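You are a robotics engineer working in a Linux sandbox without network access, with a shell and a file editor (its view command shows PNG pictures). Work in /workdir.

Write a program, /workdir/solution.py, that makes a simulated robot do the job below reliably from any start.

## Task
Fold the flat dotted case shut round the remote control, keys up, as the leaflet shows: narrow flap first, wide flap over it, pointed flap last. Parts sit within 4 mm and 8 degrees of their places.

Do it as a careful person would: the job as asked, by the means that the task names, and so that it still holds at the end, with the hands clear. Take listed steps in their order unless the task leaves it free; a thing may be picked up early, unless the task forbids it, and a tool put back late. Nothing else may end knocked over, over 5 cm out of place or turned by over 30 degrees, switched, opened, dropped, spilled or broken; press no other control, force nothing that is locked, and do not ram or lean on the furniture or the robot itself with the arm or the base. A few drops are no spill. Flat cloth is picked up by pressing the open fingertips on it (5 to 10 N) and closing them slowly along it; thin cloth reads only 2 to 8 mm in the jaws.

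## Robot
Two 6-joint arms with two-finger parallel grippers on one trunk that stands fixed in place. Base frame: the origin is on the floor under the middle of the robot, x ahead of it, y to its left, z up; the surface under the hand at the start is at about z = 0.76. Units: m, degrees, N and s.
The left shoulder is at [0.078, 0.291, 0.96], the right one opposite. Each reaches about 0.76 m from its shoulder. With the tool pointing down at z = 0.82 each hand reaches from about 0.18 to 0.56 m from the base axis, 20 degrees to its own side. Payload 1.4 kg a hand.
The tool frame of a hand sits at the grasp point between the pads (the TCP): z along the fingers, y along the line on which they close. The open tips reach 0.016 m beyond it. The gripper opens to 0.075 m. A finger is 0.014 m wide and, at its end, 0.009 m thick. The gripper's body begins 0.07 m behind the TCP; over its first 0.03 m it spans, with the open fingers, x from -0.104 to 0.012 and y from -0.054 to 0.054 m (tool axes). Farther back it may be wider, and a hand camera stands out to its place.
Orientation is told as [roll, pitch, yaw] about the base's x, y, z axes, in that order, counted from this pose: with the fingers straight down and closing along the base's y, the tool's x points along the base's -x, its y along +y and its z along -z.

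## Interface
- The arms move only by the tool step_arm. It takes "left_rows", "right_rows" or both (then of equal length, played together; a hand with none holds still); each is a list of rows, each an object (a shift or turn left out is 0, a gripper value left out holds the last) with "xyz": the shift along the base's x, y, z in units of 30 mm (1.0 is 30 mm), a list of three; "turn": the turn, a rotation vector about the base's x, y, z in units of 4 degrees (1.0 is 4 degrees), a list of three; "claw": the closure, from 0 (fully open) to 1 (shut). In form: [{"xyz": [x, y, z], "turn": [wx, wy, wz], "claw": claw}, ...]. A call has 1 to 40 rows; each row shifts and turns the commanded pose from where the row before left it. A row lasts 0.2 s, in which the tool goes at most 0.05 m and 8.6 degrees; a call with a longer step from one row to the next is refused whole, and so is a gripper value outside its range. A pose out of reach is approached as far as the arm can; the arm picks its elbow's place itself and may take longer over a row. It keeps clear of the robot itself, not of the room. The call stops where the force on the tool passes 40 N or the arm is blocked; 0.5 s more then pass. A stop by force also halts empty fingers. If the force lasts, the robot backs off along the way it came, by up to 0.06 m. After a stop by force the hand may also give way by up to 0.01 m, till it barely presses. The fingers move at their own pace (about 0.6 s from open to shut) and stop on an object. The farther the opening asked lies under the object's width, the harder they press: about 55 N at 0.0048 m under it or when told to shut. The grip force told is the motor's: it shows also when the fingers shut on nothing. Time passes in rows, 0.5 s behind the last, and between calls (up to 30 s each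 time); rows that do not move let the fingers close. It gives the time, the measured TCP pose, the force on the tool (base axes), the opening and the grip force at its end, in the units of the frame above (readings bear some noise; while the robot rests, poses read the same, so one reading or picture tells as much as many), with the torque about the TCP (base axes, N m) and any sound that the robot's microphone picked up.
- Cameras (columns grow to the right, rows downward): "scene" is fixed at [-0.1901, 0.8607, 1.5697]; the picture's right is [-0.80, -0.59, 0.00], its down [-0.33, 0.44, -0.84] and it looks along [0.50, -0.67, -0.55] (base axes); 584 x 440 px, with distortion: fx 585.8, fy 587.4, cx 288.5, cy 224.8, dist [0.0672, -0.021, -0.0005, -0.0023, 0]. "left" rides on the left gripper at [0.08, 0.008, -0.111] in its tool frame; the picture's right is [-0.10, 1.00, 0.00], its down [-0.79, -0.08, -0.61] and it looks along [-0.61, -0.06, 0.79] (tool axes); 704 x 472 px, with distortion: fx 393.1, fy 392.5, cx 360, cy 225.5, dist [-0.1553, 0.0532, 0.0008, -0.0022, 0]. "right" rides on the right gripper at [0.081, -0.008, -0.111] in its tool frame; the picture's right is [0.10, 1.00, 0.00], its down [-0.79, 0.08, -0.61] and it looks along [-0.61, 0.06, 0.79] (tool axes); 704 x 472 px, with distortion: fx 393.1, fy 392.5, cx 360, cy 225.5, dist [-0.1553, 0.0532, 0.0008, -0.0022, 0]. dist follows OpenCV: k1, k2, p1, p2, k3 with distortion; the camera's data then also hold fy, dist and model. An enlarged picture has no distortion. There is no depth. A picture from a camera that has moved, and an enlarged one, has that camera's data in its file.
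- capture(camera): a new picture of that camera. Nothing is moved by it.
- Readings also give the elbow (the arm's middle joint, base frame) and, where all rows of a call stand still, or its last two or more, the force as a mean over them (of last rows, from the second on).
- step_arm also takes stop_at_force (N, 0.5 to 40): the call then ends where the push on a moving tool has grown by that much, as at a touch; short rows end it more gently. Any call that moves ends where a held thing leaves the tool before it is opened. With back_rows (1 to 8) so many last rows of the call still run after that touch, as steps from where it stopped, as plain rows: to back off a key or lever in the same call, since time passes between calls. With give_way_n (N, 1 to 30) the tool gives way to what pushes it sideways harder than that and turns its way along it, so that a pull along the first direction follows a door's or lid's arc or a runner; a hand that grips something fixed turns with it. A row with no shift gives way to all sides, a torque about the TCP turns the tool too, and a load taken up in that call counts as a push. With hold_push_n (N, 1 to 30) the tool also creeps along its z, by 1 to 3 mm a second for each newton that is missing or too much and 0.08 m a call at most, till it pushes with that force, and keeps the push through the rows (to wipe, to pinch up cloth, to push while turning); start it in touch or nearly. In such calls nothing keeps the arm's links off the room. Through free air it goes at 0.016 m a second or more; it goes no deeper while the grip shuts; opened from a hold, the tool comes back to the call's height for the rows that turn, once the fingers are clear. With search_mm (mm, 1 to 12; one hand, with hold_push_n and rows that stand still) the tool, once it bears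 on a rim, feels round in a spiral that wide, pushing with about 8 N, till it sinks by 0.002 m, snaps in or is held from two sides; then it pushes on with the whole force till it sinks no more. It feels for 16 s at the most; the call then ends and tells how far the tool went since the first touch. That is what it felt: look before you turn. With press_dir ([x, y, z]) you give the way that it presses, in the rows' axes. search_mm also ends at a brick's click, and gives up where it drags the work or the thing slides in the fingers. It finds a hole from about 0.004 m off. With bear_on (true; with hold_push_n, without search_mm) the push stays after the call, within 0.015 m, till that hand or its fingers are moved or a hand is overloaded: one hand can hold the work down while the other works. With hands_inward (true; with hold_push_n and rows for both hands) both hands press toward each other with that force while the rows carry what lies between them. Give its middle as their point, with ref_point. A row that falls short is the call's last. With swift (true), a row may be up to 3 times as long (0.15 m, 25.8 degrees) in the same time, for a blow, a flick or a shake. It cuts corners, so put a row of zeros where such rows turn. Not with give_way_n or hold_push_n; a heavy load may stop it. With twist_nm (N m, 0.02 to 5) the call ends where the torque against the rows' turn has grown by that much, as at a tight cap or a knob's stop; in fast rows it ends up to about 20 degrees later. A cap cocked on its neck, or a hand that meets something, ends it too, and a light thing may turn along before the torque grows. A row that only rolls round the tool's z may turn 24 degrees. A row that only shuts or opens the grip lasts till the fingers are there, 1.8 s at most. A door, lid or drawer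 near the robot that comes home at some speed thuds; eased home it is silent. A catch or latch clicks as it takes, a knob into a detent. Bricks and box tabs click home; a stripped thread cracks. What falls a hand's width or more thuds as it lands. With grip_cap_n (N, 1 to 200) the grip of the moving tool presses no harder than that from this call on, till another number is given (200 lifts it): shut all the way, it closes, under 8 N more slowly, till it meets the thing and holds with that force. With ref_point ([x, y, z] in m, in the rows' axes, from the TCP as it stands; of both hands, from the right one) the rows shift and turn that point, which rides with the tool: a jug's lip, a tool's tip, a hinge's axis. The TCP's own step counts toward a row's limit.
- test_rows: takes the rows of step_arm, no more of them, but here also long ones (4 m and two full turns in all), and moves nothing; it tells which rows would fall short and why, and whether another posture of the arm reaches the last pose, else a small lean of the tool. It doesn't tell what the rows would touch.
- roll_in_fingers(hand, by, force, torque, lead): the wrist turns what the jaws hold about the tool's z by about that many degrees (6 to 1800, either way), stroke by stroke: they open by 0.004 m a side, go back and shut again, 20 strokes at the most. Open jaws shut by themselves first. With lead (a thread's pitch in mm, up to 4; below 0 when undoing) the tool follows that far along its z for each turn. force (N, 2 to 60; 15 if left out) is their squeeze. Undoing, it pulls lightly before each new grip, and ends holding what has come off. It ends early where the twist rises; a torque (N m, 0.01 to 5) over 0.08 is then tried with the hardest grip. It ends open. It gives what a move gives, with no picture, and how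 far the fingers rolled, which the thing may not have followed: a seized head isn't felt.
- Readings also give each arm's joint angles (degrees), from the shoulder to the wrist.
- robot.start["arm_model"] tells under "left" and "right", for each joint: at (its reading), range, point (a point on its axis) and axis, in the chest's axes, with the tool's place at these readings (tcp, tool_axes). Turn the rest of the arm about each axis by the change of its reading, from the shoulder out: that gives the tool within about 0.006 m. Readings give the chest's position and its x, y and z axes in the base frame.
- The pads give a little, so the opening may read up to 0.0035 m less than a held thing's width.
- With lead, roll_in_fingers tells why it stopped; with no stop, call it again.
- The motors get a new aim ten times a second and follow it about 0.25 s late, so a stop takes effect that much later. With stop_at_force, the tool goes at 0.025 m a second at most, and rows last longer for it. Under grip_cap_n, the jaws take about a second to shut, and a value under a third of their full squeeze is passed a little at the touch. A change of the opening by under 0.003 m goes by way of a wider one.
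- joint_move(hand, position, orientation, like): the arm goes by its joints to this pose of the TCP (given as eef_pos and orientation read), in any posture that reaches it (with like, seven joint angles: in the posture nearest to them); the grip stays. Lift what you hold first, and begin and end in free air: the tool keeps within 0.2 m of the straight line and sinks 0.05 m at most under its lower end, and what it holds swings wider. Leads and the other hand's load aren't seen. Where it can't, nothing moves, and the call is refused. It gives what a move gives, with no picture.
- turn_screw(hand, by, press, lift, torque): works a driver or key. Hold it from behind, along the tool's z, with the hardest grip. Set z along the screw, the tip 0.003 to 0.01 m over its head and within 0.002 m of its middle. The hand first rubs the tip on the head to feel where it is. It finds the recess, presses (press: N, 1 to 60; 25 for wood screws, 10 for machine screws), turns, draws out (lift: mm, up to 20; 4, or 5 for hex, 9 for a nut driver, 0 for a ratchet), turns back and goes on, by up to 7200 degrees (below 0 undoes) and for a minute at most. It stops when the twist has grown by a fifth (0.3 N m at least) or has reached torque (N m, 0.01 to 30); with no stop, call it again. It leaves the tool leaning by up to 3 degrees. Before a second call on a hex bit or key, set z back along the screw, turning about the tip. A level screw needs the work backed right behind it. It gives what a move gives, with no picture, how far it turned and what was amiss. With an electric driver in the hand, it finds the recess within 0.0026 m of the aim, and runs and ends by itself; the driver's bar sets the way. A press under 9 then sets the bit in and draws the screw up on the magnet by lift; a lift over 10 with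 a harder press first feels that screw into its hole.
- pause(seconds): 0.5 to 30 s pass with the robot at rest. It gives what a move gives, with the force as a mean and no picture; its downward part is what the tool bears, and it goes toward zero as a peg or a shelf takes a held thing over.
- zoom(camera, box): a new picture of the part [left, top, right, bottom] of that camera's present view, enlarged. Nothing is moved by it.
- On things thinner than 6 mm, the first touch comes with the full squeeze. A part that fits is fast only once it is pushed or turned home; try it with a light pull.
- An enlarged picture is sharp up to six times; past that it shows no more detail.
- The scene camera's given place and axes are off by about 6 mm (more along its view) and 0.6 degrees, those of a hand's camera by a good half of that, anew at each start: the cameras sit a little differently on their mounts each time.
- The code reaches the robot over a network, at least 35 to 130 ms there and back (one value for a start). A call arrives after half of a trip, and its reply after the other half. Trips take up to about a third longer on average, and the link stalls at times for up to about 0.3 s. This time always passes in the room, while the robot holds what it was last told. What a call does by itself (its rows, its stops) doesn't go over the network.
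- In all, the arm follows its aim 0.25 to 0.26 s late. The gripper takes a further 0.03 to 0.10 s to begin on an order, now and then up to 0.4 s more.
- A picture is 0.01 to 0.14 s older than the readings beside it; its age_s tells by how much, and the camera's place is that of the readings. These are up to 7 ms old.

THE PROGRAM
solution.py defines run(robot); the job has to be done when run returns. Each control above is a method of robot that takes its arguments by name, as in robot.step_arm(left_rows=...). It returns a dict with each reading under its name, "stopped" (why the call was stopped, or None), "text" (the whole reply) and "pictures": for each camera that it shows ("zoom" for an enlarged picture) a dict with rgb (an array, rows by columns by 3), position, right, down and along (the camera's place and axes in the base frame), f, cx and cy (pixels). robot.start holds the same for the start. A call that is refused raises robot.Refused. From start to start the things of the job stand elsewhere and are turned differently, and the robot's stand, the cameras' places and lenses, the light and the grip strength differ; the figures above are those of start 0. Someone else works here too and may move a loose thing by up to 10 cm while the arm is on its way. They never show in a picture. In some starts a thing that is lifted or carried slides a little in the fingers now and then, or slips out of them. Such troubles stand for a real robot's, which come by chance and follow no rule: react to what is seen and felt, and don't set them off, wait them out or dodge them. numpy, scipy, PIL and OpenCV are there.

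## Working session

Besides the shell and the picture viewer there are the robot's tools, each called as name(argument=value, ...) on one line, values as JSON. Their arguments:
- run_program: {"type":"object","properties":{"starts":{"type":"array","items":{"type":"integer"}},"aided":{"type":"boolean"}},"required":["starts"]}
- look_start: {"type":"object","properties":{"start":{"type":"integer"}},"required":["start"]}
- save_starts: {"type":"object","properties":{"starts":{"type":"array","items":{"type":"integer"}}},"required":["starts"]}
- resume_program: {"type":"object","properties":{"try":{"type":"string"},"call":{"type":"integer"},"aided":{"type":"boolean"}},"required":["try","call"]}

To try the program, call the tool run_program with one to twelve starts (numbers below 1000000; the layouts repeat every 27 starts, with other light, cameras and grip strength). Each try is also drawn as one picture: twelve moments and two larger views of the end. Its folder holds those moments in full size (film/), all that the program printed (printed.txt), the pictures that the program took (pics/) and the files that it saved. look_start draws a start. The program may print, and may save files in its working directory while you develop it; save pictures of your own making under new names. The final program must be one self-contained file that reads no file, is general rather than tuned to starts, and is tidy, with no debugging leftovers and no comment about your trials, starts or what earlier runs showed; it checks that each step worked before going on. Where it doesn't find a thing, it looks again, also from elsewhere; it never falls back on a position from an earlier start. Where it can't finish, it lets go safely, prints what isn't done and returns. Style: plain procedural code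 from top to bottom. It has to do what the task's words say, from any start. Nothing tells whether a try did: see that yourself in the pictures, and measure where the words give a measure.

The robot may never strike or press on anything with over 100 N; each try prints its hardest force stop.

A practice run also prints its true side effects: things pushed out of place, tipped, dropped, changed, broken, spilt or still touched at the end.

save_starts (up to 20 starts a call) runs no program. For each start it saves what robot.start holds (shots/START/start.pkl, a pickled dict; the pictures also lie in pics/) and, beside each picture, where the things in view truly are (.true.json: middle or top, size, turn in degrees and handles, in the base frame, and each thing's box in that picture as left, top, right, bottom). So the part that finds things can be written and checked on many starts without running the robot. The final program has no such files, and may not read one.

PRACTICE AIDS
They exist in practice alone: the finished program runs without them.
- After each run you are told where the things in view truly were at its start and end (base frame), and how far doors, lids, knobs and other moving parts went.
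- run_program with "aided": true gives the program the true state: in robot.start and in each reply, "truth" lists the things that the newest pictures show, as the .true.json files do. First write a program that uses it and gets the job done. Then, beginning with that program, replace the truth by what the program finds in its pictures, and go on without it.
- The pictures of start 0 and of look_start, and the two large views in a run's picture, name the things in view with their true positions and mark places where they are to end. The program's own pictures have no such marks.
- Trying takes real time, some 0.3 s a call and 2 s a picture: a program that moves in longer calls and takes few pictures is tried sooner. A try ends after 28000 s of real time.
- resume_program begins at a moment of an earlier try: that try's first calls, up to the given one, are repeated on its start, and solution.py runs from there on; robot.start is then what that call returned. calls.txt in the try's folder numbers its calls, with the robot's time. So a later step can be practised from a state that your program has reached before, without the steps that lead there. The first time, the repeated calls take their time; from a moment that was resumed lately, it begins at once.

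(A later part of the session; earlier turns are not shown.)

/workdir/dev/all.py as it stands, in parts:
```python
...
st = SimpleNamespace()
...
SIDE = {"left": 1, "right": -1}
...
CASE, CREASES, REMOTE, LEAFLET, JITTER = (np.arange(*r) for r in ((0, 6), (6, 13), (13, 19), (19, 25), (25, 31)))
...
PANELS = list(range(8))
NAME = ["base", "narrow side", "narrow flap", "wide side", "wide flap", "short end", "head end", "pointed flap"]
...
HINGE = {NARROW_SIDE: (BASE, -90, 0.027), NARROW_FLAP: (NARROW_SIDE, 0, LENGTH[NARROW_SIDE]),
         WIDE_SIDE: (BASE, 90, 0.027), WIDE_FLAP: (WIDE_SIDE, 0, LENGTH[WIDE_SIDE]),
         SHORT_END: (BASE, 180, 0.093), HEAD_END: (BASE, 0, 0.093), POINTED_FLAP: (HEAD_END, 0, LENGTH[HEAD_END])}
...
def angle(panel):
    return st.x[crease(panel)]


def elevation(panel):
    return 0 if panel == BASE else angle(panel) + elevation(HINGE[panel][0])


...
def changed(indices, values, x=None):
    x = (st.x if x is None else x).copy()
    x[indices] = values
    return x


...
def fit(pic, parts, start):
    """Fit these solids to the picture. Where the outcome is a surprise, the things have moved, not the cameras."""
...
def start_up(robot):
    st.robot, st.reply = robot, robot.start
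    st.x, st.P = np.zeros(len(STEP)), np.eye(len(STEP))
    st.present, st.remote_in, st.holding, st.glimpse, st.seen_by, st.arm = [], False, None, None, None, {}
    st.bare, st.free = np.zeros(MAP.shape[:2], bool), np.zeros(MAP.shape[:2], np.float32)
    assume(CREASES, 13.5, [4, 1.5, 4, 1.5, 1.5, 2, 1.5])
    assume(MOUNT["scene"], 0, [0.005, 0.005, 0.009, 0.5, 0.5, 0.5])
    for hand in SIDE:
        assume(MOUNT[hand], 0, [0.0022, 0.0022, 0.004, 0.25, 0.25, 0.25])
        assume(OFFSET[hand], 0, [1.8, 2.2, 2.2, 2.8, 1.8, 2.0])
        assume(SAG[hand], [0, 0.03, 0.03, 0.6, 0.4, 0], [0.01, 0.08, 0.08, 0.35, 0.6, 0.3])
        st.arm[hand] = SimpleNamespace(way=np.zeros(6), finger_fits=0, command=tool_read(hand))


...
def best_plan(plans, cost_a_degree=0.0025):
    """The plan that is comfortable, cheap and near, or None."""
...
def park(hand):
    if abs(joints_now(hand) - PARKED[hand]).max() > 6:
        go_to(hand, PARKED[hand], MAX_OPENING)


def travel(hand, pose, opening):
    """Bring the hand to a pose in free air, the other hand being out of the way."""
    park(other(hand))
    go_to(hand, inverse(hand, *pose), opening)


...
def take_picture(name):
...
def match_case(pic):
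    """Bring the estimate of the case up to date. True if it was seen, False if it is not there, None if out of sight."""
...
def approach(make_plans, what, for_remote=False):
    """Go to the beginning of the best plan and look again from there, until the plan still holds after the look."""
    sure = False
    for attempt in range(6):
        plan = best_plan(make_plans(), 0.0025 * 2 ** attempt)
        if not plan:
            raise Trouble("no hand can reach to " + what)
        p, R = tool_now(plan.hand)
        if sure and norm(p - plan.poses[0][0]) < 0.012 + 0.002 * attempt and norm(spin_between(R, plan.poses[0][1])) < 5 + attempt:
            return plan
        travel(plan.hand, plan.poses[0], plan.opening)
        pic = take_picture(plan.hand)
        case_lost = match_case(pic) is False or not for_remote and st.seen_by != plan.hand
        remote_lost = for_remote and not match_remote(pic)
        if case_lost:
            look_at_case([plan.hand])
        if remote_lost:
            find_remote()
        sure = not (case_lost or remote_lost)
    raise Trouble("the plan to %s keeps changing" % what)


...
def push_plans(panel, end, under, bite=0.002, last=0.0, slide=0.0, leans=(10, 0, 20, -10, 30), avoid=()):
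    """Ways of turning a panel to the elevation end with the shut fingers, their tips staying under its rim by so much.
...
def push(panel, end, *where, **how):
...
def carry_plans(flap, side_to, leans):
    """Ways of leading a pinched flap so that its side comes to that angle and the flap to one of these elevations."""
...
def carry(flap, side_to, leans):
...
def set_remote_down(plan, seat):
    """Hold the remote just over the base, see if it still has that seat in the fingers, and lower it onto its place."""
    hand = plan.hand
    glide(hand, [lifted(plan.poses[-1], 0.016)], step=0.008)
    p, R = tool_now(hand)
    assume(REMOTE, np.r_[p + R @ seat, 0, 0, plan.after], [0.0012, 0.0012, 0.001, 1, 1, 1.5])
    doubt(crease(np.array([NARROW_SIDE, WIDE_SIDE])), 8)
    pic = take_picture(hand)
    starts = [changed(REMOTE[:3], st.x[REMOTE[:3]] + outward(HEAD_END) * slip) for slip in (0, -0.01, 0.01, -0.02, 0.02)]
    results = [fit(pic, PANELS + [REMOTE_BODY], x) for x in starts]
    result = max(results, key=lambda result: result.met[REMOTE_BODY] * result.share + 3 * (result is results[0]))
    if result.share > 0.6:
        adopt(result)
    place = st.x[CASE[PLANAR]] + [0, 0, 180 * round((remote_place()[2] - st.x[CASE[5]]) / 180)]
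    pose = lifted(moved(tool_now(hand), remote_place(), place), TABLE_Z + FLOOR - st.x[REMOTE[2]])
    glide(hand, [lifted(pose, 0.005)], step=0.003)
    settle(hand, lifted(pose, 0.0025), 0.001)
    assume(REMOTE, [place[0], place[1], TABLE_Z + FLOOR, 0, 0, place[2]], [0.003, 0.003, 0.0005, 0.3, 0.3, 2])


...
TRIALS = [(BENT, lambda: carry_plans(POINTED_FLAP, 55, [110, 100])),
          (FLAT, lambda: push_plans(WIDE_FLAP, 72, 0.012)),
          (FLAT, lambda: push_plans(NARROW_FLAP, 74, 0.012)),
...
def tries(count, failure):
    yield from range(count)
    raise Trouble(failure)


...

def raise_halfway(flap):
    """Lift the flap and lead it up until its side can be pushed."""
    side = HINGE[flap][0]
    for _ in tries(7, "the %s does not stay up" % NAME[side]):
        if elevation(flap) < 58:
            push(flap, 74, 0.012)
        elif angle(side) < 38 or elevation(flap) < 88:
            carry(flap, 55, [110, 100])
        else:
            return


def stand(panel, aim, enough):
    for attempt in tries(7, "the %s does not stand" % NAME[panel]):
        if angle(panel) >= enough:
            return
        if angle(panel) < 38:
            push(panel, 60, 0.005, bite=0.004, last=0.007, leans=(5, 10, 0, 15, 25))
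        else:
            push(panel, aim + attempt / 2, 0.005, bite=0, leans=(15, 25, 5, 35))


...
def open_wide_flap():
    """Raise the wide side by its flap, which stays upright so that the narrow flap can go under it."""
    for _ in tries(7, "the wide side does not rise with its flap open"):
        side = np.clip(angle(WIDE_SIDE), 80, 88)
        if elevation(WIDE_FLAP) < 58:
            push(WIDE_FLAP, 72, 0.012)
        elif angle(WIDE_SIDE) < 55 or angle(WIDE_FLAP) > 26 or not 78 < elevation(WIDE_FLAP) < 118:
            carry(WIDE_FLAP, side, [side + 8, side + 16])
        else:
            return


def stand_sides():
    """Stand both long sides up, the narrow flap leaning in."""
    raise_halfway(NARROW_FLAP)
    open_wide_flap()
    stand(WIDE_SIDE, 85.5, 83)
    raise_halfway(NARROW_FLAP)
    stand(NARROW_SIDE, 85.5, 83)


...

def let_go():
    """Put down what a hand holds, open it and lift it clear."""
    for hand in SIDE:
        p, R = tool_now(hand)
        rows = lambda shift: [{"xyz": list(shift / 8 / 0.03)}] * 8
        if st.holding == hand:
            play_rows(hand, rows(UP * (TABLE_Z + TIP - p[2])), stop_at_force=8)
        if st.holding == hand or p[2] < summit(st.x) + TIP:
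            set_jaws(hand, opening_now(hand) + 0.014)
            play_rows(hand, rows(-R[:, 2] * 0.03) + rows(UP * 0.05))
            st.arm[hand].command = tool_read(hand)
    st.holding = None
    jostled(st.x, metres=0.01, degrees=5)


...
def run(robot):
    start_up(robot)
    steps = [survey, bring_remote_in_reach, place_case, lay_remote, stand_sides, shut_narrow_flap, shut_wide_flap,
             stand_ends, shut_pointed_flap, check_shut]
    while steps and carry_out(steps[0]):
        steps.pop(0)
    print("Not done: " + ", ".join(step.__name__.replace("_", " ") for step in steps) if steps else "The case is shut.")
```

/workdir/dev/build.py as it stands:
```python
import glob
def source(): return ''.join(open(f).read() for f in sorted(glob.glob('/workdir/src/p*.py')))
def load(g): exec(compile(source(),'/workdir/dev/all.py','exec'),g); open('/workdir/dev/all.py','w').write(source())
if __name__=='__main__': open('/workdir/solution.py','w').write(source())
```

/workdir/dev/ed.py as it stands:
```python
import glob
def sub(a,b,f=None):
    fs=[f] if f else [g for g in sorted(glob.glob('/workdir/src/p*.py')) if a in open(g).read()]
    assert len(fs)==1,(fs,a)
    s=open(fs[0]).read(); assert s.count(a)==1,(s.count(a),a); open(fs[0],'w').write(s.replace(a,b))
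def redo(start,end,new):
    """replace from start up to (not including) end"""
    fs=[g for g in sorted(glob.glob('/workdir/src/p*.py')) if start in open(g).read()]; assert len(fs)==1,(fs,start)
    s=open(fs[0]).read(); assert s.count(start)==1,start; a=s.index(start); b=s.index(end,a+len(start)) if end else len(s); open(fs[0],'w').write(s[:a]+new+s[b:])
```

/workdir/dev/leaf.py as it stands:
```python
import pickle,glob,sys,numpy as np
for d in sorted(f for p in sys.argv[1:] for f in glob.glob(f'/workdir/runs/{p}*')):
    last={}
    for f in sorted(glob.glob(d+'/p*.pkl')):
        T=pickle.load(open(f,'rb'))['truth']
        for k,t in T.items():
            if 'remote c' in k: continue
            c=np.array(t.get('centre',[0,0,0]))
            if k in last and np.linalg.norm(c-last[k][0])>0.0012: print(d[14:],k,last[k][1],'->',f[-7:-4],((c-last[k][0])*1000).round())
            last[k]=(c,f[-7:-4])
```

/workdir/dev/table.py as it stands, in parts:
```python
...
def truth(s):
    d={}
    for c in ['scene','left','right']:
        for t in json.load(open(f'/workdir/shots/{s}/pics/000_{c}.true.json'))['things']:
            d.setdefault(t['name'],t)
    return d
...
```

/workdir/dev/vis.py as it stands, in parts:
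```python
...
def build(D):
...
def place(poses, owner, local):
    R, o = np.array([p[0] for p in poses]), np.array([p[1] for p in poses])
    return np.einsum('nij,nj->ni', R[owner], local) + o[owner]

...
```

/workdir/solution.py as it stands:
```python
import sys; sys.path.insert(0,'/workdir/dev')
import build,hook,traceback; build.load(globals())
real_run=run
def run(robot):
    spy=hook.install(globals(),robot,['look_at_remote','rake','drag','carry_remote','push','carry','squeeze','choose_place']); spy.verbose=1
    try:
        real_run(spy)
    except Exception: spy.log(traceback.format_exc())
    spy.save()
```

View /workdir/runs/039_start116/film.png

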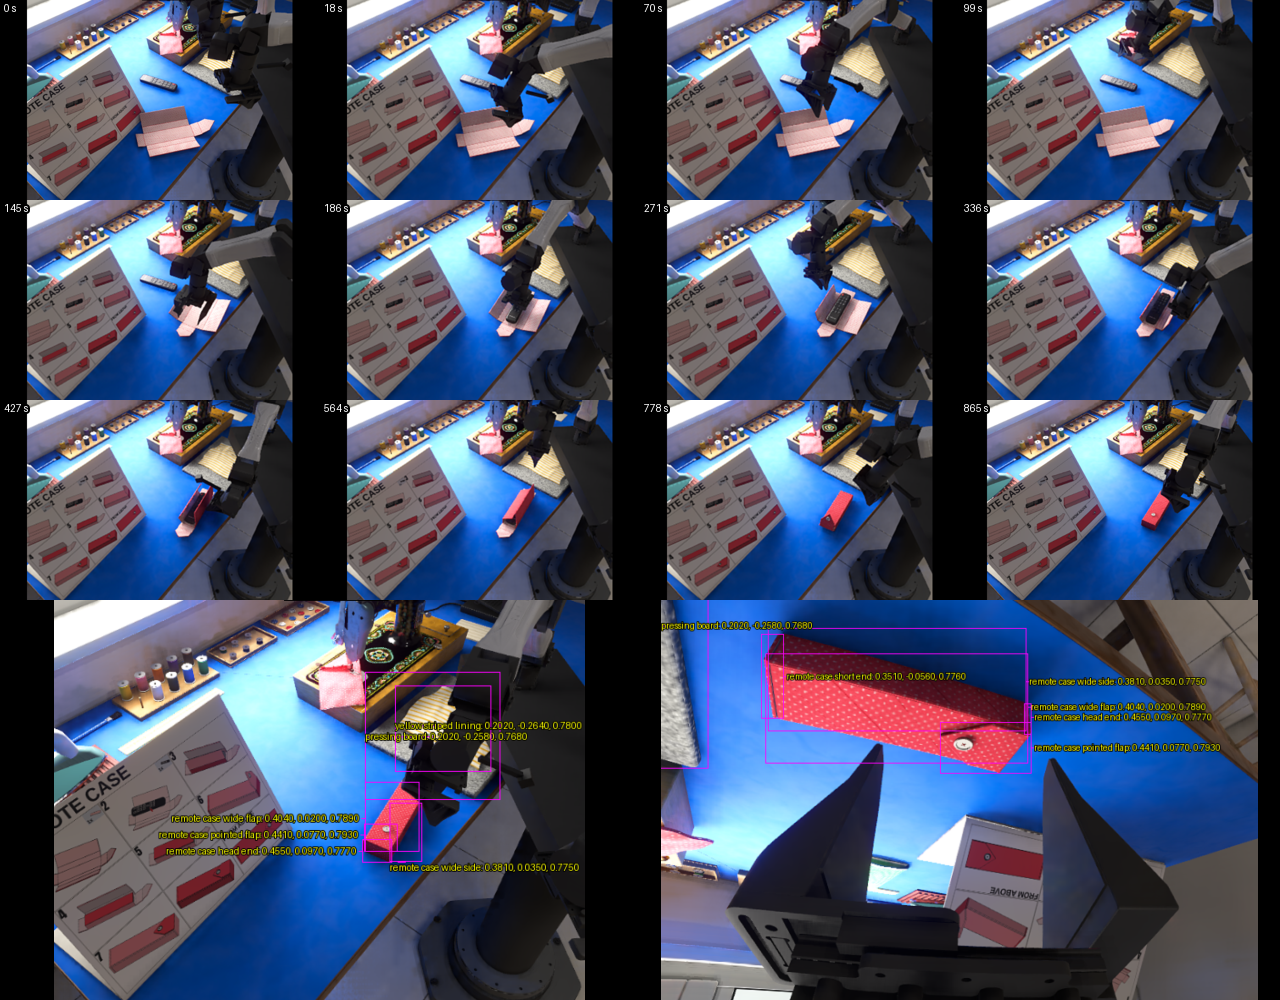

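```bash
cd /workdir
cat > /tmp/e.py <<'EOF'
import sys; sys.path.insert(0,'/workdir/dev')
from ed import *
sub("[0.0012, 0.0012, 0.001, 1, 1, 1.5])","[0.0012, 0.0012, 0.001, 1, 3, 1.5])")
redo("    pic = take_picture(hand)\n    starts = [changed(REMOTE[:3]","    if result.share > 0.6:","    result = fit(take_picture(hand), PANELS + [REMOTE_BODY], st.x)\n")
sub('see if it still has that seat in the fingers, and lower it onto its place.','see how it lies to the case, and lower it onto its place.')
sub('''        case_lost = match_case(pic) is False or not for_remote and st.seen_by != plan.hand
''','''        found = match_case(pic)
        case_lost = found is False and not attempt if for_remote else found is False or st.seen_by != plan.hand
''')
redo("def raise_halfway(","def stand(",'''def lead(flap, side_to, leans):
    """Lift the flap if no hand can pinch it yet, else lead it and its side up."""
    if elevation(flap) < 58 or elevation(flap) < 72 and not best_plan(carry_plans(flap, side_to, leans)):
        push(flap, max(74, elevation(flap) + 18), 0.012)
    else:
        carry(flap, side_to, leans)


def raise_halfway(flap):
    """Raise a side by its flap until it can be pushed."""
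    side = HINGE[flap][0]
    for _ in tries(7, "the %s does not stay up" % NAME[side]):
        if angle(side) > 38 and elevation(flap) > 88:
            return
        lead(flap, 55, [110, 100])


''')
redo("        side = np.clip(angle(WIDE_SIDE), 80, 88)","def stand_sides(",'''        if angle(WIDE_SIDE) > 55 and angle(WIDE_FLAP) < 26 and 78 < elevation(WIDE_FLAP) < 118:
            return
        side = np.clip(angle(WIDE_SIDE), 80, 88)
        lead(WIDE_FLAP, side, [side + 8, side + 16])


''')
sub("push_plans(WIDE_FLAP, 72, 0.012)","push_plans(WIDE_FLAP, 74, 0.012)")
sub('''def let_go():''','''def clear_the_hands():
    for hand in SIDE:
        park(hand)


def let_go():''')
sub("stand_ends, shut_pointed_flap, check_shut]","stand_ends, shut_pointed_flap, check_shut, clear_the_hands]")
sub('''    for hand in SIDE:
        park(hand)
    pic = take_picture("scene")
    result''','''    park_both()
    pic = take_picture("scene")
    result''')
sub('''            for hand in SIDE:
                park(hand)
            pic = take_picture("scene")''','''            park_both()
            pic = take_picture("scene")''')
sub('''def clear_the_hands():
    for hand in SIDE:
        park(hand)


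''','')
sub("check_shut, clear_the_hands]","check_shut, clear_hands]")
sub("def travel(hand",'''def clear_hands():
    for hand in SIDE:
        park(hand)


def travel(hand''')
for f in glob.glob('/workdir/src/p*.py'):
    s=open(f).read().replace("park_both()","clear_hands()"); open(f,'w').write(s)
EOF
python3 /tmp/e.py; python3 -c "
import sys; sys.path.insert(0,'dev')
import build; g={}; build.load(g); print('ok')"; python3 -m pyflakes dev/all.py 2>&1 | head
```

```text
ok
python3.13: No module named pyflakes
```

run_program(starts=[117,118,119,120,121,122], aided=true)

```text
start 117: the program ran to its end; ended at 753 s after 320 calls; force stops 0; side effects: none; picture: runs/040_start117/film.png
truly, at the start (base frame, m): red dotted remote case middle [0.536, 0.074, 0.762], turned -163.0 degrees; remote control middle [0.472, -0.199, 0.769], turned 69.0 degrees; needle bar middle [0.394, -0.521, 0.955], slid to 0.0 (shut -0.001, open 0.028); foot pressure screw middle [0.406, -0.532, 1.018], turned to 120.0 degrees (shut 0.0, open 240.0); presser foot middle [0.404, -0.531, 0.896], slid to 0.0022 (shut 0.0, open 0.011); sewing machine middle [0.294, -0.644, 0.913], turned to -0.0 degrees (shut 0.0, open 48.0); red dotted remote cover middle [0.432, -0.501, 0.831]; yellow striped lining middle [0.149, -0.385, 0.78]; pressing board middle [0.149, -0.379, 0.768], turned -136.0 degrees; sewing machine base middle [0.304, -0.623, 0.792], turned -135.0 degrees
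truly, at the end (base frame, m): needle bar middle [0.394, -0.521, 0.955], slid to 0.0 (shut -0.001, open 0.028); foot pressure screw middle [0.406, -0.532, 1.018], turned to 120.0 degrees (shut 0.0, open 240.0); presser foot middle [0.404, -0.531, 0.896], slid to 0.0022 (shut 0.0, open 0.011); yellow striped lining middle [0.149, -0.385, 0.78]; pressing board middle [0.149, -0.379, 0.768], turned -136.0 degrees; red dotted remote cover middle [0.432, -0.501, 0.831]; sewing machine middle [0.294, -0.644, 0.913], turned to -0.0 degrees (shut 0.0, open 48.0); stitch length lever middle [0.196, -0.65, 0.908], slid to 0.027 (shut 0.0, open 0.041); bed latch middle [0.159, -0.624, 0.83], turned to 0.0 degrees (shut 0.0, open 90.0); sewing machine base middle [0.304, -0.623, 0.792], turned -135.0 degrees; hand wheel middle [0.174, -0.745, 0.978], turned to 0.0 degrees (shut 0.0, open 360.0); accessory box lid middle [0.155, -0.761, 0.827], turned to -0.0 degrees (shut 0.0, open 125.0); remote case head end middle [0.401, -0.034, 0.777], turned to 91.2 degrees (shut 90.0, open 0.0)
truly, parts that move: needle bar slides from -1 (shut) to 28 (open) mm: 0 at the start, 0 to 0 on the way, 0 at the end; foot pressure screw turns from 0 (shut) to 240 (open) degrees: 120 at the start, 120 to 120 on the way, 120 at the end; presser foot slides from 0 (shut) to 11 (open) mm: 2.2 at the start, 2.2 to 2.2 on the way, 2.2 at the end; sewing machine turns from 0 (shut) to 48 (open) degrees: -0 at the start, -0 to -0 on the way, -0 at the end; remote case narrow flap turns from 90 (shut) to 0 (open) degrees: 14 at the start, 11.7 to 92 on the way, 90.2 at the end; remote case narrow side turns from 90 (shut) to 0 (open) degrees: 13.8 at the start, -0.1 to 93.5 on the way, 93.5 at the end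; remote case head end turns from 90 (shut) to 0 (open) degrees: 13.9 at the start, 1.6 to 91.3 on the way, 91.2 at the end; remote case pointed flap turns from 90 (shut) to 0 (open) degrees: 14 at the start, 12.5 to 89.4 on the way, 89.4 at the end
The case is shut.

start 118: the program ran to its end; ended at 738 s after 323 calls; force stops 0; side effects: none; picture: runs/040_start118/film.png
truly, at the start (base frame, m): red dotted remote case middle [0.554, 0.15, 0.762], turned -127.0 degrees; remote control middle [0.516, -0.173, 0.769], turned -150.0 degrees; needle bar middle [0.394, -0.45, 0.955], slid to 0.0 (shut -0.001, open 0.028); foot pressure screw middle [0.406, -0.462, 1.018], turned to 120.0 degrees (shut 0.0, open 240.0); sewing machine middle [0.294, -0.573, 0.913], turned to -0.0 degrees (shut 0.0, open 48.0); presser foot middle [0.404, -0.461, 0.896], slid to 0.0022 (shut 0.0, open 0.011); stitch length lever middle [0.196, -0.58, 0.908], slid to 0.027 (shut 0.0, open 0.041); red dotted remote cover middle [0.432, -0.43, 0.831]; bed latch middle [0.159, -0.553, 0.83], turned to 0.0 degrees (shut 0.0, open 90.0); sewing machine base middle [0.304, -0.552, 0.792], turned -135.0 degrees; hand wheel middle [0.174, -0.674, 0.978], turned to 0.0 degrees (shut 0.0, open 360.0); yellow striped lining middle [0.167, -0.299, 0.78]; pressing board middle [0.166, -0.293, 0.768], turned -135.0 degrees; accessory box lid middle [0.155, -0.69, 0.827], turned to -0.0 degrees (shut 0.0, open 125.0); remote case narrow flap middle [0.499, 0.191, 0.778], turned to 14.0 degrees (shut 90.0, open 0.0); remote case pointed flap middle [0.467, 0.033, 0.781], turned to 14.0 degrees (shut 90.0, open 0.0)
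truly, at the end (base frame, m): needle bar middle [0.394, -0.45, 0.955], slid to 0.0 (shut -0.001, open 0.028); foot pressure screw middle [0.406, -0.462, 1.018], turned to 120.0 degrees (shut 0.0, open 240.0); presser foot middle [0.404, -0.461, 0.896], slid to 0.0022 (shut 0.0, open 0.011); sewing machine middle [0.294, -0.573, 0.913], turned to -0.0 degrees (shut 0.0, open 48.0); stitch length lever middle [0.196, -0.58, 0.908], slid to 0.027 (shut 0.0, open 0.041); red dotted remote cover middle [0.432, -0.43, 0.831]; yellow striped lining middle [0.167, -0.299, 0.78]; bed latch middle [0.159, -0.553, 0.83], turned to 0.0 degrees (shut 0.0, open 90.0); pressing board middle [0.166, -0.293, 0.768], turned -135.0 degrees; sewing machine base middle [0.304, -0.552, 0.792], turned -135.0 degrees; hand wheel middle [0.174, -0.674, 0.978], turned to 0.0 degrees (shut 0.0, open 360.0); accessory box lid middle [0.155, -0.69, 0.827], turned to -0.0 degrees (shut 0.0, open 125.0); remote case narrow side middle [0.414, 0.131, 0.773], turned to 91.7 degrees (shut 90.0, open 0.0); remote case narrow flap middle [0.428, 0.113, 0.784], turned to 92.0 degrees (shut 90.0, open 0.0); remote case wide flap middle [0.43, 0.11, 0.789], turned to 90.0 degrees (shut 90.0, open 0.0); remote case pointed flap middle [0.377, 0.068, 0.793], turned to 89.4 degrees (shut 90.0, open 0.0)
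truly, parts that move: needle bar slides from -1 (shut) to 28 (open) mm: 0 at the start, 0 to 0 on the way, 0 at the end; foot pressure screw turns from 0 (shut) to 240 (open) degrees: 120 at the start, 120 to 120 on the way, 120 at the end; sewing machine turns from 0 (shut) to 48 (open) degrees: -0 at the start, -0 to -0 on the way, -0 at the end; presser foot slides from 0 (shut) to 11 (open) mm: 2.2 at the start, 2.2 to 2.2 on the way, 2.2 at the end; stitch length lever slides from 0 (shut) to 41 (open) mm: 27 at the start, 27 to 27 on the way, 27 at the end; bed latch turns from 0 (shut) to 90 (open) degrees: 0 at the start, 0 to 0 on the way, 0 at the end; hand wheel turns from 0 (shut) to 360 (open) degrees: 0 at the start, 0 to 0 on the way, 0 at the end; accessory box lid turns from 0 (shut) to 125 (open) degrees: -0 at the start, -0 to -0 on the way, -0 at the end
The case is shut.

start 119: the program ran to its end; ended at 845 s after 377 calls; force stops 0; side effects: none; picture: runs/040_start119/film.png
truly, at the start (base frame, m): red dotted remote case middle [0.333, 0.114, 0.762], turned 124.0 degrees; remote control middle [0.494, -0.176, 0.769], turned -137.0 degrees; remote case wide flap middle [0.268, 0.071, 0.78], turned to 13.9 degrees (shut 90.0, open 0.0); remote case wide side middle [0.299, 0.092, 0.765], turned to 12.7 degrees (shut 90.0, open 0.0); remote case narrow flap middle [0.391, 0.153, 0.777], turned to 13.9 degrees (shut 90.0, open 0.0); remote case narrow side middle [0.365, 0.136, 0.764], turned to 13.1 degrees (shut 90.0, open 0.0); remote case head end middle [0.273, 0.204, 0.765], turned to 13.5 degrees (shut 90.0, open 0.0); remote case pointed flap middle [0.252, 0.235, 0.78], turned to 14.0 degrees (shut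 90.0, open 0.0); remote case short end middle [0.392, 0.026, 0.765], turned to 14.0 degrees (shut 90.0, open 0.0); yellow striped lining middle [0.379, -0.494, 0.78]; pressing board middle [0.375, -0.49, 0.768], turned -90.0 degrees; leaflet middle [0.582, 0.2, 0.893], turned -85.0 degrees; bed latch middle [0.553, -0.679, 0.83], turned to 0.0 degrees (shut 0.0, open 90.0); presser foot middle [0.661, -0.44, 0.896], slid to 0.0022 (shut 0.0, open 0.011); sewing machine middle [0.663, -0.597, 0.913], turned to -0.0 degrees (shut 0.0, open 48.0); red dotted remote cover middle [0.659, -0.399, 0.831]
truly, at the end (base frame, m): yellow striped lining middle [0.379, -0.494, 0.78]; pressing board middle [0.375, -0.49, 0.768], turned -90.0 degrees; remote case head end middle [0.406, 0.171, 0.777], turned to 91.1 degrees (shut 90.0, open 0.0); remote case pointed flap middle [0.396, 0.148, 0.793], turned to 89.5 degrees (shut 90.0, open 0.0); remote case wide side middle [0.344, 0.097, 0.775], turned to 91.9 degrees (shut 90.0, open 0.0); remote case wide flap middle [0.37, 0.085, 0.789], turned to 88.6 degrees (shut 90.0, open 0.0); leaflet middle [0.582, 0.2, 0.893], turned -85.0 degrees; presser foot middle [0.661, -0.44, 0.896], slid to 0.0022 (shut 0.0, open 0.011)
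truly, parts that move: remote case wide flap turns from 90 (shut) to 0 (open) degrees: 13.9 at the start, 12.7 to 88.6 on the way, 88.6 at the end; remote case wide side turns from 90 (shut) to 0 (open) degrees: 12.7 at the start, -0 to 95.7 on the way, 91.9 at the end; remote case narrow flap turns from 90 (shut) to 0 (open) degrees: 13.9 at the start, 13.4 to 93.5 on the way, 90.5 at the end; remote case narrow side turns from 90 (shut) to 0 (open) degrees: 13.1 at the start, 6.9 to 93.2 on the way, 93.2 at the end; remote case head end turns from 90 (shut) to 0 (open) degrees: 13.5 at the start, 0.4 to 91.2 on the way, 91.1 at the end; remote case pointed flap turns from 90 (shut) to 0 (open) degrees: 14 at the start, 12.2 to 89.5 on the way, 89.5 at the end; remote case short end turns from 90 (shut) to 0 (open) degrees: 14 at the start, 10.8 to 91.2 on the way, 90.5 at the end; bed latch turns from 0 (shut) to 90 (open) degrees: 0 at the start, 0 to 0 on the way, 0 at the end
The case is shut.

start 120: the program ran to its end; ended at 802 s after 331 calls; force stops 0; side effects: needle bar is still touched; picture: runs/040_start120/film.png
truly, at the start (base frame, m): red dotted remote case middle [0.484, 0.109, 0.762], turned -133.0 degrees; remote control middle [0.473, -0.148, 0.769], turned 102.0 degrees; remote case narrow flap middle [0.434, 0.157, 0.778], turned to 14.0 degrees (shut 90.0, open 0.0); remote case narrow side middle [0.456, 0.135, 0.765], turned to 13.8 degrees (shut 90.0, open 0.0); remote case pointed flap middle [0.385, 0.003, 0.781], turned to 14.0 degrees (shut 90.0, open 0.0); remote case head end middle [0.41, 0.03, 0.765], turned to 13.9 degrees (shut 90.0, open 0.0); remote case wide side middle [0.513, 0.081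, 0.765], turned to 13.7 degrees (shut 90.0, open 0.0); remote case short end middle [0.557, 0.187, 0.765], turned to 14.0 degrees (shut 90.0, open 0.0); remote case wide flap middle [0.541, 0.056, 0.781], turned to 14.0 degrees (shut 90.0, open 0.0); needle bar middle [0.323, -0.45, 0.955], slid to 0.0 (shut -0.001, open 0.028); foot pressure screw middle [0.335, -0.462, 1.018], turned to 120.0 degrees (shut 0.0, open 240.0); presser foot middle [0.334, -0.461, 0.896], slid to 0.0022 (shut 0.0, open 0.011); thread tension nut middle [0.376, -0.46, 0.912], turned to 120.0 degrees (shut 0.0, open 240.0); yellow striped lining middle [0.096, -0.299, 0.78]; red dotted remote cover middle [0.361, -0.43, 0.831]; pressing board middle [0.095, -0.293, 0.768], turned -135.0 degrees
truly, at the end (base frame, m): needle bar middle [0.323, -0.451, 0.955], slid to 0.0 (shut -0.001, open 0.028); foot pressure screw middle [0.335, -0.462, 1.018], turned to 120.0 degrees (shut 0.0, open 240.0); presser foot middle [0.334, -0.461, 0.896], slid to 0.0022 (shut 0.0, open 0.011); thread tension nut middle [0.376, -0.46, 0.912], turned to 120.0 degrees (shut 0.0, open 240.0); presser foot lever middle [0.363, -0.494, 0.924], turned to -0.0 degrees (shut 0.0, open 70.0); red dotted remote cover middle [0.361, -0.43, 0.831]; sewing machine middle [0.223, -0.573, 0.913], turned to -0.0 degrees (shut 0.0, open 48.0); red thread spool middle [0.17, -0.609, 1.033], turned -135.0 degrees; stitch length lever middle [0.125, -0.58, 0.906], slid to 0.0247 (shut 0.0, open 0.041); yellow striped lining middle [0.096, -0.299, 0.78]; bobbin winder middle [0.116, -0.636, 1.026], slid to -0.0 (shut 0.0, open 0.006); sewing machine base middle [0.233, -0.552, 0.792], turned -135.0 degrees; bed latch middle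 [0.088, -0.553, 0.83], turned to 0.0 degrees (shut 0.0, open 90.0); pressing board middle [0.095, -0.293, 0.768], turned -135.0 degrees; hand wheel middle [0.104, -0.674, 0.978], turned to 0.0 degrees (shut 0.0, open 360.0); remote case narrow side middle [0.391, 0.154, 0.773], turned to 90.0 degrees (shut 90.0, open 0.0)
truly, parts that move: remote case narrow flap turns from 90 (shut) to 0 (open) degrees: 14 at the start, 13.5 to 96.1 on the way, 93.8 at the end; remote case narrow side turns from 90 (shut) to 0 (open) degrees: 13.8 at the start, 0 to 90 on the way, 90 at the end; remote case pointed flap turns from 90 (shut) to 0 (open) degrees: 14 at the start, 12.3 to 89.5 on the way, 89.4 at the end; remote case head end turns from 90 (shut) to 0 (open) degrees: 13.9 at the start, 0 to 91.2 on the way, 91.2 at the end; remote case wide side turns from 90 (shut) to 0 (open) degrees: 13.7 at the start, -0 to 98.7 on the way, 91.9 at the end; remote case short end turns from 90 (shut) to 0 (open) degrees: 14 at the start, 13.6 to 91.2 on the way, 90.5 at the end; remote case wide flap turns from 90 (shut) to 0 (open) degrees: 14 at the start, 11.5 to 88.6 on the way, 88.5 at the end; needle bar slides from -1 (shut) to 28 (open) mm: 0 at the start, 0 to 0 on the way, 0 at the end
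The case is shut.

start 121: the program ran to its end; ended at 735 s after 289 calls; force stops 0; side effects: none; picture: runs/040_start121/film.png
truly, at the start (base frame, m): red dotted remote case middle [0.455, 0.019, 0.762], turned -155.0 degrees; remote control middle [0.482, -0.3, 0.769], turned 119.0 degrees; remote case pointed flap middle [0.323, -0.042, 0.78], turned to 14.0 degrees (shut 90.0, open 0.0); remote case head end middle [0.357, -0.026, 0.765], turned to 13.5 degrees (shut 90.0, open 0.0); remote case wide flap middle [0.488, -0.052, 0.78], turned to 13.9 degrees (shut 90.0, open 0.0); remote case wide side middle [0.472, -0.018, 0.765], turned to 12.7 degrees (shut 90.0, open 0.0); remote case narrow side middle [0.439, 0.054, 0.764], turned to 13.1 degrees (shut 90.0, open 0.0); remote case narrow flap middle [0.426, 0.082, 0.777], turned to 13.9 degrees (shut 90.0, open 0.0); yellow striped lining middle [0.135, -0.402, 0.78]; pressing board middle [0.135, -0.397, 0.768], turned -134.0 degrees; red dotted remote cover middle [0.396, -0.536, 0.831]; remote case short end middle [0.552, 0.064, 0.765], turned to 14.0 degrees (shut 90.0, open 0.0)
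truly, at the end (base frame, m): needle bar middle [0.359, -0.556, 0.955], slid to 0.0 (shut -0.001, open 0.028); foot pressure screw middle [0.371, -0.568, 1.018], turned to 120.0 degrees (shut 0.0, open 240.0); take-up lever middle [0.38, -0.572, 0.987], slid to 0.0 (shut -0.001, open 0.04); presser foot middle [0.369, -0.567, 0.896], slid to 0.0022 (shut 0.0, open 0.011); thread tension nut middle [0.411, -0.566, 0.912], turned to 120.0 degrees (shut 0.0, open 240.0); yellow striped lining middle [0.135, -0.402, 0.78]; red dotted remote cover middle [0.396, -0.536, 0.831]; pressing board middle [0.135, -0.397, 0.768], turned -134.0 degrees; sewing machine middle [0.259, -0.679, 0.913], turned to -0.0 degrees (shut 0.0, open 48.0); stitch length lever middle [0.161, -0.686, 0.908], slid to 0.027 (shut 0.0, open 0.041); bed latch middle [0.124, -0.659, 0.83], turned to 0.0 degrees (shut 0.0, open 90.0); sewing machine base middle [0.268, -0.658, 0.792], turned -135.0 degrees; remote case wide side middle [0.405, -0.112, 0.775], turned to 91.3 degrees (shut 90.0, open 0.0); remote case wide flap middle [0.421, -0.089, 0.789], turned to 89.1 degrees (shut 90.0, open 0.0); remote case narrow flap middle [0.423, -0.087, 0.784], turned to 90.1 degrees (shut 90.0, open 0.0); remote case short end middle [0.495, -0.146, 0.776], turned to 90.5 degrees (shut 90.0, open 0.0)
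truly, parts that move: remote case pointed flap turns from 90 (shut) to 0 (open) degrees: 14 at the start, 12.7 to 89.5 on the way, 89.4 at the end; remote case head end turns from 90 (shut) to 0 (open) degrees: 13.5 at the start, -0.1 to 91.2 on the way, 91.1 at the end; remote case wide flap turns from 90 (shut) to 0 (open) degrees: 13.9 at the start, 12.6 to 89.2 on the way, 89.1 at the end; remote case wide side turns from 90 (shut) to 0 (open) degrees: 12.7 at the start, -0 to 93.1 on the way, 91.3 at the end; remote case narrow side turns from 90 (shut) to 0 (open) degrees: 13.1 at the start, -0.1 to 92.5 on the way, 92.5 at the end; remote case narrow flap turns from 90 (shut) to 0 (open) degrees: 13.9 at the start, 13.7 to 90.1 on the way, 90.1 at the end; remote case short end turns from 90 (shut) to 0 (open) degrees: 14 at the start, 13.7 to 91.2 on the way, 90.5 at the end; sewing machine turns from 0 (shut) to 48 (open) degrees: -0 at the start, -0 to -0 on the way, -0 at the end
The case is shut.

start 122: the program ran to its end; ended at 901 s after 344 calls; force stops 0; side effects: none; picture: runs/040_start122/film.png
truly, at the start (base frame, m): red dotted remote case middle [0.429, 0.155, 0.762], turned 99.0 degrees; remote control middle [0.634, -0.141, 0.769], turned 137.0 degrees; remote case wide flap middle [0.352, 0.143, 0.78], turned to 13.9 degrees (shut 90.0, open 0.0); remote case pointed flap middle [0.406, 0.299, 0.78], turned to 14.0 degrees (shut 90.0, open 0.0); remote case wide side middle [0.389, 0.149, 0.765], turned to 12.7 degrees (shut 90.0, open 0.0); remote case head end middle [0.412, 0.262, 0.765], turned to 13.5 degrees (shut 90.0, open 0.0); remote case narrow side middle [0.467, 0.161, 0.764], turned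 to 13.1 degrees (shut 90.0, open 0.0); remote case narrow flap middle [0.498, 0.166, 0.777], turned to 13.9 degrees (shut 90.0, open 0.0); yellow striped lining middle [0.479, -0.494, 0.78]; pressing board middle [0.475, -0.49, 0.768], turned -90.0 degrees; remote case short end middle [0.446, 0.05, 0.765], turned to 14.0 degrees (shut 90.0, open 0.0); leaflet middle [0.636, 0.198, 0.893], turned -87.0 degrees
truly, at the end (base frame, m): yellow striped lining middle [0.479, -0.494, 0.78]; pressing board middle [0.475, -0.49, 0.768], turned -90.0 degrees; remote case head end middle [0.425, 0.135, 0.777], turned to 91.2 degrees (shut 90.0, open 0.0); remote case pointed flap middle [0.412, 0.113, 0.793], turned to 89.4 degrees (shut 90.0, open 0.0); remote case wide side middle [0.355, 0.068, 0.775], turned to 91.0 degrees (shut 90.0, open 0.0); remote case wide flap middle [0.379, 0.054, 0.789], turned to 89.4 degrees (shut 90.0, open 0.0); remote case short end middle [0.332, -0.026, 0.776], turned to 90.6 degrees (shut 90.0, open 0.0); remote case narrow flap middle [0.383, 0.052, 0.784], turned to 95.0 degrees (shut 90.0, open 0.0)
truly, parts that move: remote case wide flap turns from 90 (shut) to 0 (open) degrees: 13.9 at the start, 10.1 to 89.5 on the way, 89.4 at the end; remote case pointed flap turns from 90 (shut) to 0 (open) degrees: 14 at the start, 12.3 to 89.5 on the way, 89.4 at the end; remote case wide side turns from 90 (shut) to 0 (open) degrees: 12.7 at the start, -0.1 to 92 on the way, 91 at the end; remote case head end turns from 90 (shut) to 0 (open) degrees: 13.5 at the start, 4.2 to 91.2 on the way, 91.2 at the end; remote case narrow side turns from 90 (shut) to 0 (open) degrees: 13.1 at the start, 0 to 88.8 on the way, 88.8 at the end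; remote case narrow flap turns from 90 (shut) to 0 (open) degrees: 13.9 at the start, 12.9 to 97.5 on the way, 95 at the end; remote case short end turns from 90 (shut) to 0 (open) degrees: 14 at the start, 13.6 to 91.2 on the way, 90.6 at the end; needle bar slides from -1 (shut) to 28 (open) mm: 0 at the start, 0 to 0 on the way, 0 at the end
The case is shut.
```

```bash
cd /workdir; dev/S 040 | cut -c1-600
```

```text
040_start117 #297 971s choos drag CR:2,-1,4,0 CR:-3,-0,4,0 pNF:0/70 cNF:52/56 pWF:0/70 cWF:64/23 pWS:89/23 pNS:92/56 pNF:92/92 pWF:96/85 sq:93/90/92/88 pSE:67 pSE:91 pPF:4/73 cPF:51/57 pHE:91/57 pPF:91/89
   END T 94 90 92 89 90 91 89 c 471,26,762,-139,t0 r -3,1,4,0,t0 | E 92 91 89 89 91 92 88 c 459,23,220 r -3.0,0.7,3.1,0.0
040_start118 #304 1044s choos drag CR:-1,-1,4,0 pNF:12/62 cNF:44/54 pWF:-0/69 cWF:63/26 pWS:82/26 pWS:85/26 pNS:92/54 cWF:80/13 pNF:92/92 pWF:82/92 sq:92/92/90/90 pSE:48 pSE:91 pPF:1/72 cPF:56/53 pHE:91/53 pPF:91/89
   END T 92 92 90 90 90 91 89 c 431,110,762,-142,t0 r 0,-1,4,0,t0 | E 91 90 87 91 91 91 89 c 424,106,217 r -0.3,-0.2,3.0,0.3
040_start119 #357 1156s ?r choos drag CR:4,2,4,1 CR:3,0,4,0 pNF:7/73 cNF:39/71 cNF:55/54 pWF:-0/64 cWF:70/18 pWS:90/19 pNS:84/54 pNS:85/54 pNS:88/54 pNF:90/94 pWF:95/85 sq:93/91/93/88 pSE:42 pSE:91 pPF:0/75 cPF:53/56 pHE:91/56 pPF:91/90
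   END T 93 90 92 89 90 91 90 c 369,86,762,66,t0 r 3,1,4,0,t0 | E 91 92 94 87 90 92 89 c 364,85,66 r 3.3,0.9,3.2,-0.0
040_start120 #311 1570s choos drag CR:1,0,4,0 CR:2,-3,4,-1 CR:-3,-0,4,0 pNF:0/71 cNF:54/56 pWF:-0/69 cWF:74/15 pWS:88/15 pNS:83/56 pNS:86/56 pNF:88/96 pWF:99/82 sq:90/94/93/88 pSE:72 pSE:91 pPF:0/70 cPF:54/46 pHE:91/46 pPF:91/89
   END T 90 94 92 88 90 91 89 c 409,134,762,-140,t0 r -2,1,4,0,t0 | E 89 91 89 90 91 90 90 c 411,138,220 r -2.7,0.3,3.1,0.5
040_start121 #269 1020s ?r ?r choos drag CR:-1,-1,4,1 pNF:0/68 cNF:52/58 pWF:-0/74 cWF:70/19 pWS:88/21 pNS:88/58 pNF:91/88 pWF:93/88 sq:92/89/92/89 pSE:73 pSE:91 pPF:0/71 cPF:59/50 pHE:91/50 pPF:91/89
   END T 92 90 91 89 90 91 89 c 420,-90,762,144,t0 r -1,-1,4,0,t0 | E 90 89 89 89 92 89 88 c 408,-103,141 r -1.0,-1.1,3.3,0.8
040_start122 #324 1247s ?r choos drag ?r CR:-39,-317,1,-14 CR:1,0,4,0 pNF:0/58 pNF:0/79 cNF:48/61 pWF:-0/70 cWF:73/16 pWS:86/17 pNS:86/61 ?c pNS:86/61 pNF:86/97 pWF:92/89 sq:89/95/91/89 pSE:58 pSE:91 pPF:4/71 cPF:55/55 pHE:91/55 pPF:91/89
   END T 89 95 91 89 91 91 89 c 378,54,762,60,t0 r 2,1,4,1,t0 | E 88 96 91 89 90 89 89 c 394,49,60 r 0.2,1.2,3.3,0.2
```

```bash
cd /workdir/dev; cat table.py | head -20; python3 - <<'EOF'
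import table,numpy as np,glob,pickle
np.set_printoptions(precision=3,suppress=True,linewidth=200)
for n in range(27):
    T=dict(table.truth(n))
    if n+27<40: T={**table.truth(n+27),**T}
    g=lambda k:(np.array(T[k].get('centre',T[k].get('middle')))[:2] if k in T else None)
    r=pickle.load(open(f'/workdir/shots/{n}/start.pkl','rb'))
    print(n,'needle',g('needle bar'),'cover',g('red dotted remote cover'),'base',g('sewing machine base'),'board',g('pressing board'),T.get('pressing board',{}).get('yaw'),'remote',g('remote control'),'R',np.array(r['right_eef_pos']))
T=table.truth(8); 
for n in (8,12,2,10):
  for k,t in table.truth(n).items():
    if 'remote case' not in k and n==8: print(k,{a:b for a,b in t.items() if a in('centre','size','yaw','top')})
EOF
```

```text
import json,pickle,numpy as np,glob,sys
def truth(s):
    d={}
    for c in ['scene','left','right']:
        for t in json.load(open(f'/workdir/shots/{s}/pics/000_{c}.true.json'))['things']:
            d.setdefault(t['name'],t)
    return d
if __name__=='__main__':
  for s in range(40):
    d=truth(s); st=pickle.load(open(f'shots/{s}/start.pkl','rb'))
    cn=[k for k in d if k.endswith('remote case')]
    c=d[cn[0]] if cn else None
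    r=d.get('remote control'); l=d.get('leaflet')
    def ang(n):
        if n not in d or c is None: return None
        v=np.array(d[n]['centre'])-c['centre']; return round(np.degrees(np.arctan2(v[1],v[0])))
    print(s,cn[0][:-12] if cn else None,c and (c['centre'],c['size']),'head',ang('remote case head end'),'wide',ang('remote case wide side'),'| R',r and (r['centre'][:2],r['size'],r['yaw']),'| L',l and (l['centre'][:2],l['yaw']),'|',st['left_eef_pos'],st['right_eef_pos'],np.round(st['pictures']['scene']['position'],2))
0 needle [ 0.697 -0.39 ] cover None base None board [ 0.424 -0.423] -89.0 remote [ 0.658 -0.079] R [ 0.269 -0.455  0.971]
1 needle None cover [ 0.361 -0.501] base None board [ 0.101 -0.356] -135.0 remote [ 0.474 -0.167] R [ 0.307 -0.132  1.012]
2 needle None cover [ 0.361 -0.43 ] base None board [ 0.095 -0.293] -135.0 remote [ 0.479 -0.201] R [ 0.253 -0.099  1.008]
3 needle [ 0.288 -0.556] cover [ 0.326 -0.536] base [ 0.198 -0.658] board [ 0.06 -0.4 ] -135.0 remote [ 0.419 -0.248] R [ 0.296 -0.152  1.019]
4 needle [ 0.647 -0.44 ] cover [ 0.659 -0.399] base None board [ 0.376 -0.476] -90.0 remote [ 0.551 -0.135] R [ 0.268 -0.458  0.971]
5 needle None cover None base None board [ 0.479 -0.406] -90.0 remote [ 0.583 -0.108] R [ 0.272 -0.448  0.97 ]
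6 needle [ 0.323 -0.592] cover [ 0.361 -0.572] base None board [ 0.095 -0.435] -135.0 remote [ 0.453 -0.256] R [ 0.33  -0.263  0.974]
7 needle [ 0.359 -0.486] cover [ 0.396 -0.465] base [ 0.268 -0.587] board None None remote [ 0.504 -0.255] R [ 0.181 -0.522  0.976]
8 needle [ 0.429 -0.415] cover [ 0.467 -0.395] base [ 0.339 -0.517] board [ 0.202 -0.258] -135.0 remote [ 0.547 -0.155] R [ 0.273 -0.453  1.017]
9 needle [ 0.394 -0.521] cover [ 0.432 -0.501] base [ 0.304 -0.623] board [ 0.149 -0.379] -136.0 remote [ 0.472 -0.199] R [ 0.258 -0.471  0.972]
10 needle [ 0.394 -0.45 ] cover [ 0.432 -0.43 ] base None board [ 0.166 -0.293] -135.0 remote [ 0.517 -0.173] R [ 0.317 -0.106  0.973]
11 needle [ 0.647 -0.44 ] cover [ 0.659 -0.399] base None board [ 0.375 -0.49 ] -90.0 remote [ 0.494 -0.176] R [ 0.271 -0.456  1.004]
12 needle None cover [ 0.361 -0.43 ] base None board [ 0.096 -0.293] -135.0 remote [ 0.473 -0.148] R [ 0.258 -0.09   1.015]
13 needle None cover [ 0.396 -0.536] base None board [ 0.135 -0.397] -134.0 remote [ 0.482 -0.3  ] R [ 0.342 -0.198  0.973]
14 needle None cover None base None board [ 0.475 -0.49 ] -90.0 remote [ 0.634 -0.141] R [ 0.279 -0.438  0.994]
15 needle None cover [ 0.361 -0.501] base [ 0.233 -0.623] board [ 0.096 -0.364] -135.0 remote [ 0.421 -0.25 ] R [ 0.258 -0.466  1.022]
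16 needle None cover None base None board [ 0.425 -0.44 ] -90.0 remote [ 0.645 -0.074] R [ 0.305 -0.132  0.973]
17 needle None cover None base None board [ 0.425 -0.44 ] -90.0 remote [ 0.621 -0.111] R [ 0.312 -0.117  0.973]
18 needle None cover None base None board None None remote [ 0.563 -0.105] R [ 0.301 -0.145  0.972]
19 needle [ 0.323 -0.521] cover [ 0.361 -0.501] base None board [ 0.095 -0.364] -135.0 remote [ 0.438 -0.217] R [ 0.364 -0.257  0.973]
20 needle [ 0.697 -0.39 ] cover None base None board [ 0.425 -0.44 ] -90.0 remote [ 0.565 -0.102] R [ 0.276 -0.446  0.994]
21 needle None cover [ 0.396 -0.536] base None board [ 0.136 -0.393] -135.0 remote [ 0.445 -0.23 ] R [ 0.329 -0.22   0.973]
22 needle [ 0.394 -0.45 ] cover [ 0.432 -0.43 ] base [ 0.304 -0.552] board None None remote [ 0.607 -0.2  ] R [ 0.255 -0.475  1.024]
23 needle None cover None base None board [ 0.069 -0.458] -135.0 remote [ 0.442 -0.285] R [ 0.289 -0.167  1.024]
24 needle [ 0.323 -0.592] cover [ 0.361 -0.572] base None board [ 0.095 -0.435] -135.0 remote [ 0.427 -0.319] R [ 0.28  -0.181  1.034]
25 needle [ 0.359 -0.556] cover [ 0.396 -0.536] base [ 0.268 -0.658] board [ 0.131 -0.4  ] -135.0 remote [ 0.561 -0.341] R [ 0.223 -0.507  0.999]
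26 needle None cover None base None board None None remote [ 0.632 -0.13 ] R [ 0.301 -0.136  0.972]
remote control {'centre': [0.547, -0.155, 0.769], 'size': [0.046, 0.175, 0.017], 'yaw': 61.0}
red thread spool {'centre': [0.277, -0.573, 1.033], 'size': [0.027, 0.027, 0.044], 'yaw': -135.0}
sewing machine {'centre': [0.329, -0.538, 0.913]}
stitch length lever {'centre': [0.232, -0.544, 0.908]}
foot pressure screw {'centre': [0.442, -0.426, 1.018]}
needle bar {'centre': [0.429, -0.415, 0.955]}
presser foot {'centre': [0.44, -0.425, 0.896]}
hand wheel {'centre': [0.21, -0.639, 0.978]}
bed latch {'centre': [0.195, -0.518, 0.83]}
thread tension nut {'centre': [0.482, -0.424, 0.912]}
sewing machine base {'centre': [0.339, -0.517, 0.792], 'size': [0.493, 0.23, 0.064], 'yaw': -135.0}
red dotted remote cover {'centre': [0.467, -0.395, 0.831]}
```

```bash
cd /workdir; dev/L 040_start120 | grep -E "^  #[0-9]+ r " | sed -e 's/T .* F/F/' | python3 -c "
import sys,re
for l in sys.stdin:
    f=[float(v) for v in re.findall(r'-?\d+\.',l.split('[')[1].split(']')[0])]
    if max(map(abs,f))>=4: print(l.strip())
" | head -30; python3 dev/leaf.py 040 039 038 | head -20; ls runs/040_start120/film
```

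```text
#3 r 10 F [2. 4. 1.] w 74.6
#166 r 17 F [2. 5. 1.] w 74.8
040_start120 stitch length lever 327 -> 330 [-1.  0. -1.]
040_start121 leaflet 023 -> 025 [18.  4.  0.]
00_0s.png
01_17s.png
02_47s.png
03_113s.png
04_148s.png
05_186s.png
06_243s.png
07_301s.png
08_373s.png
09_536s.png
10_680s.png
11_802s.png
```

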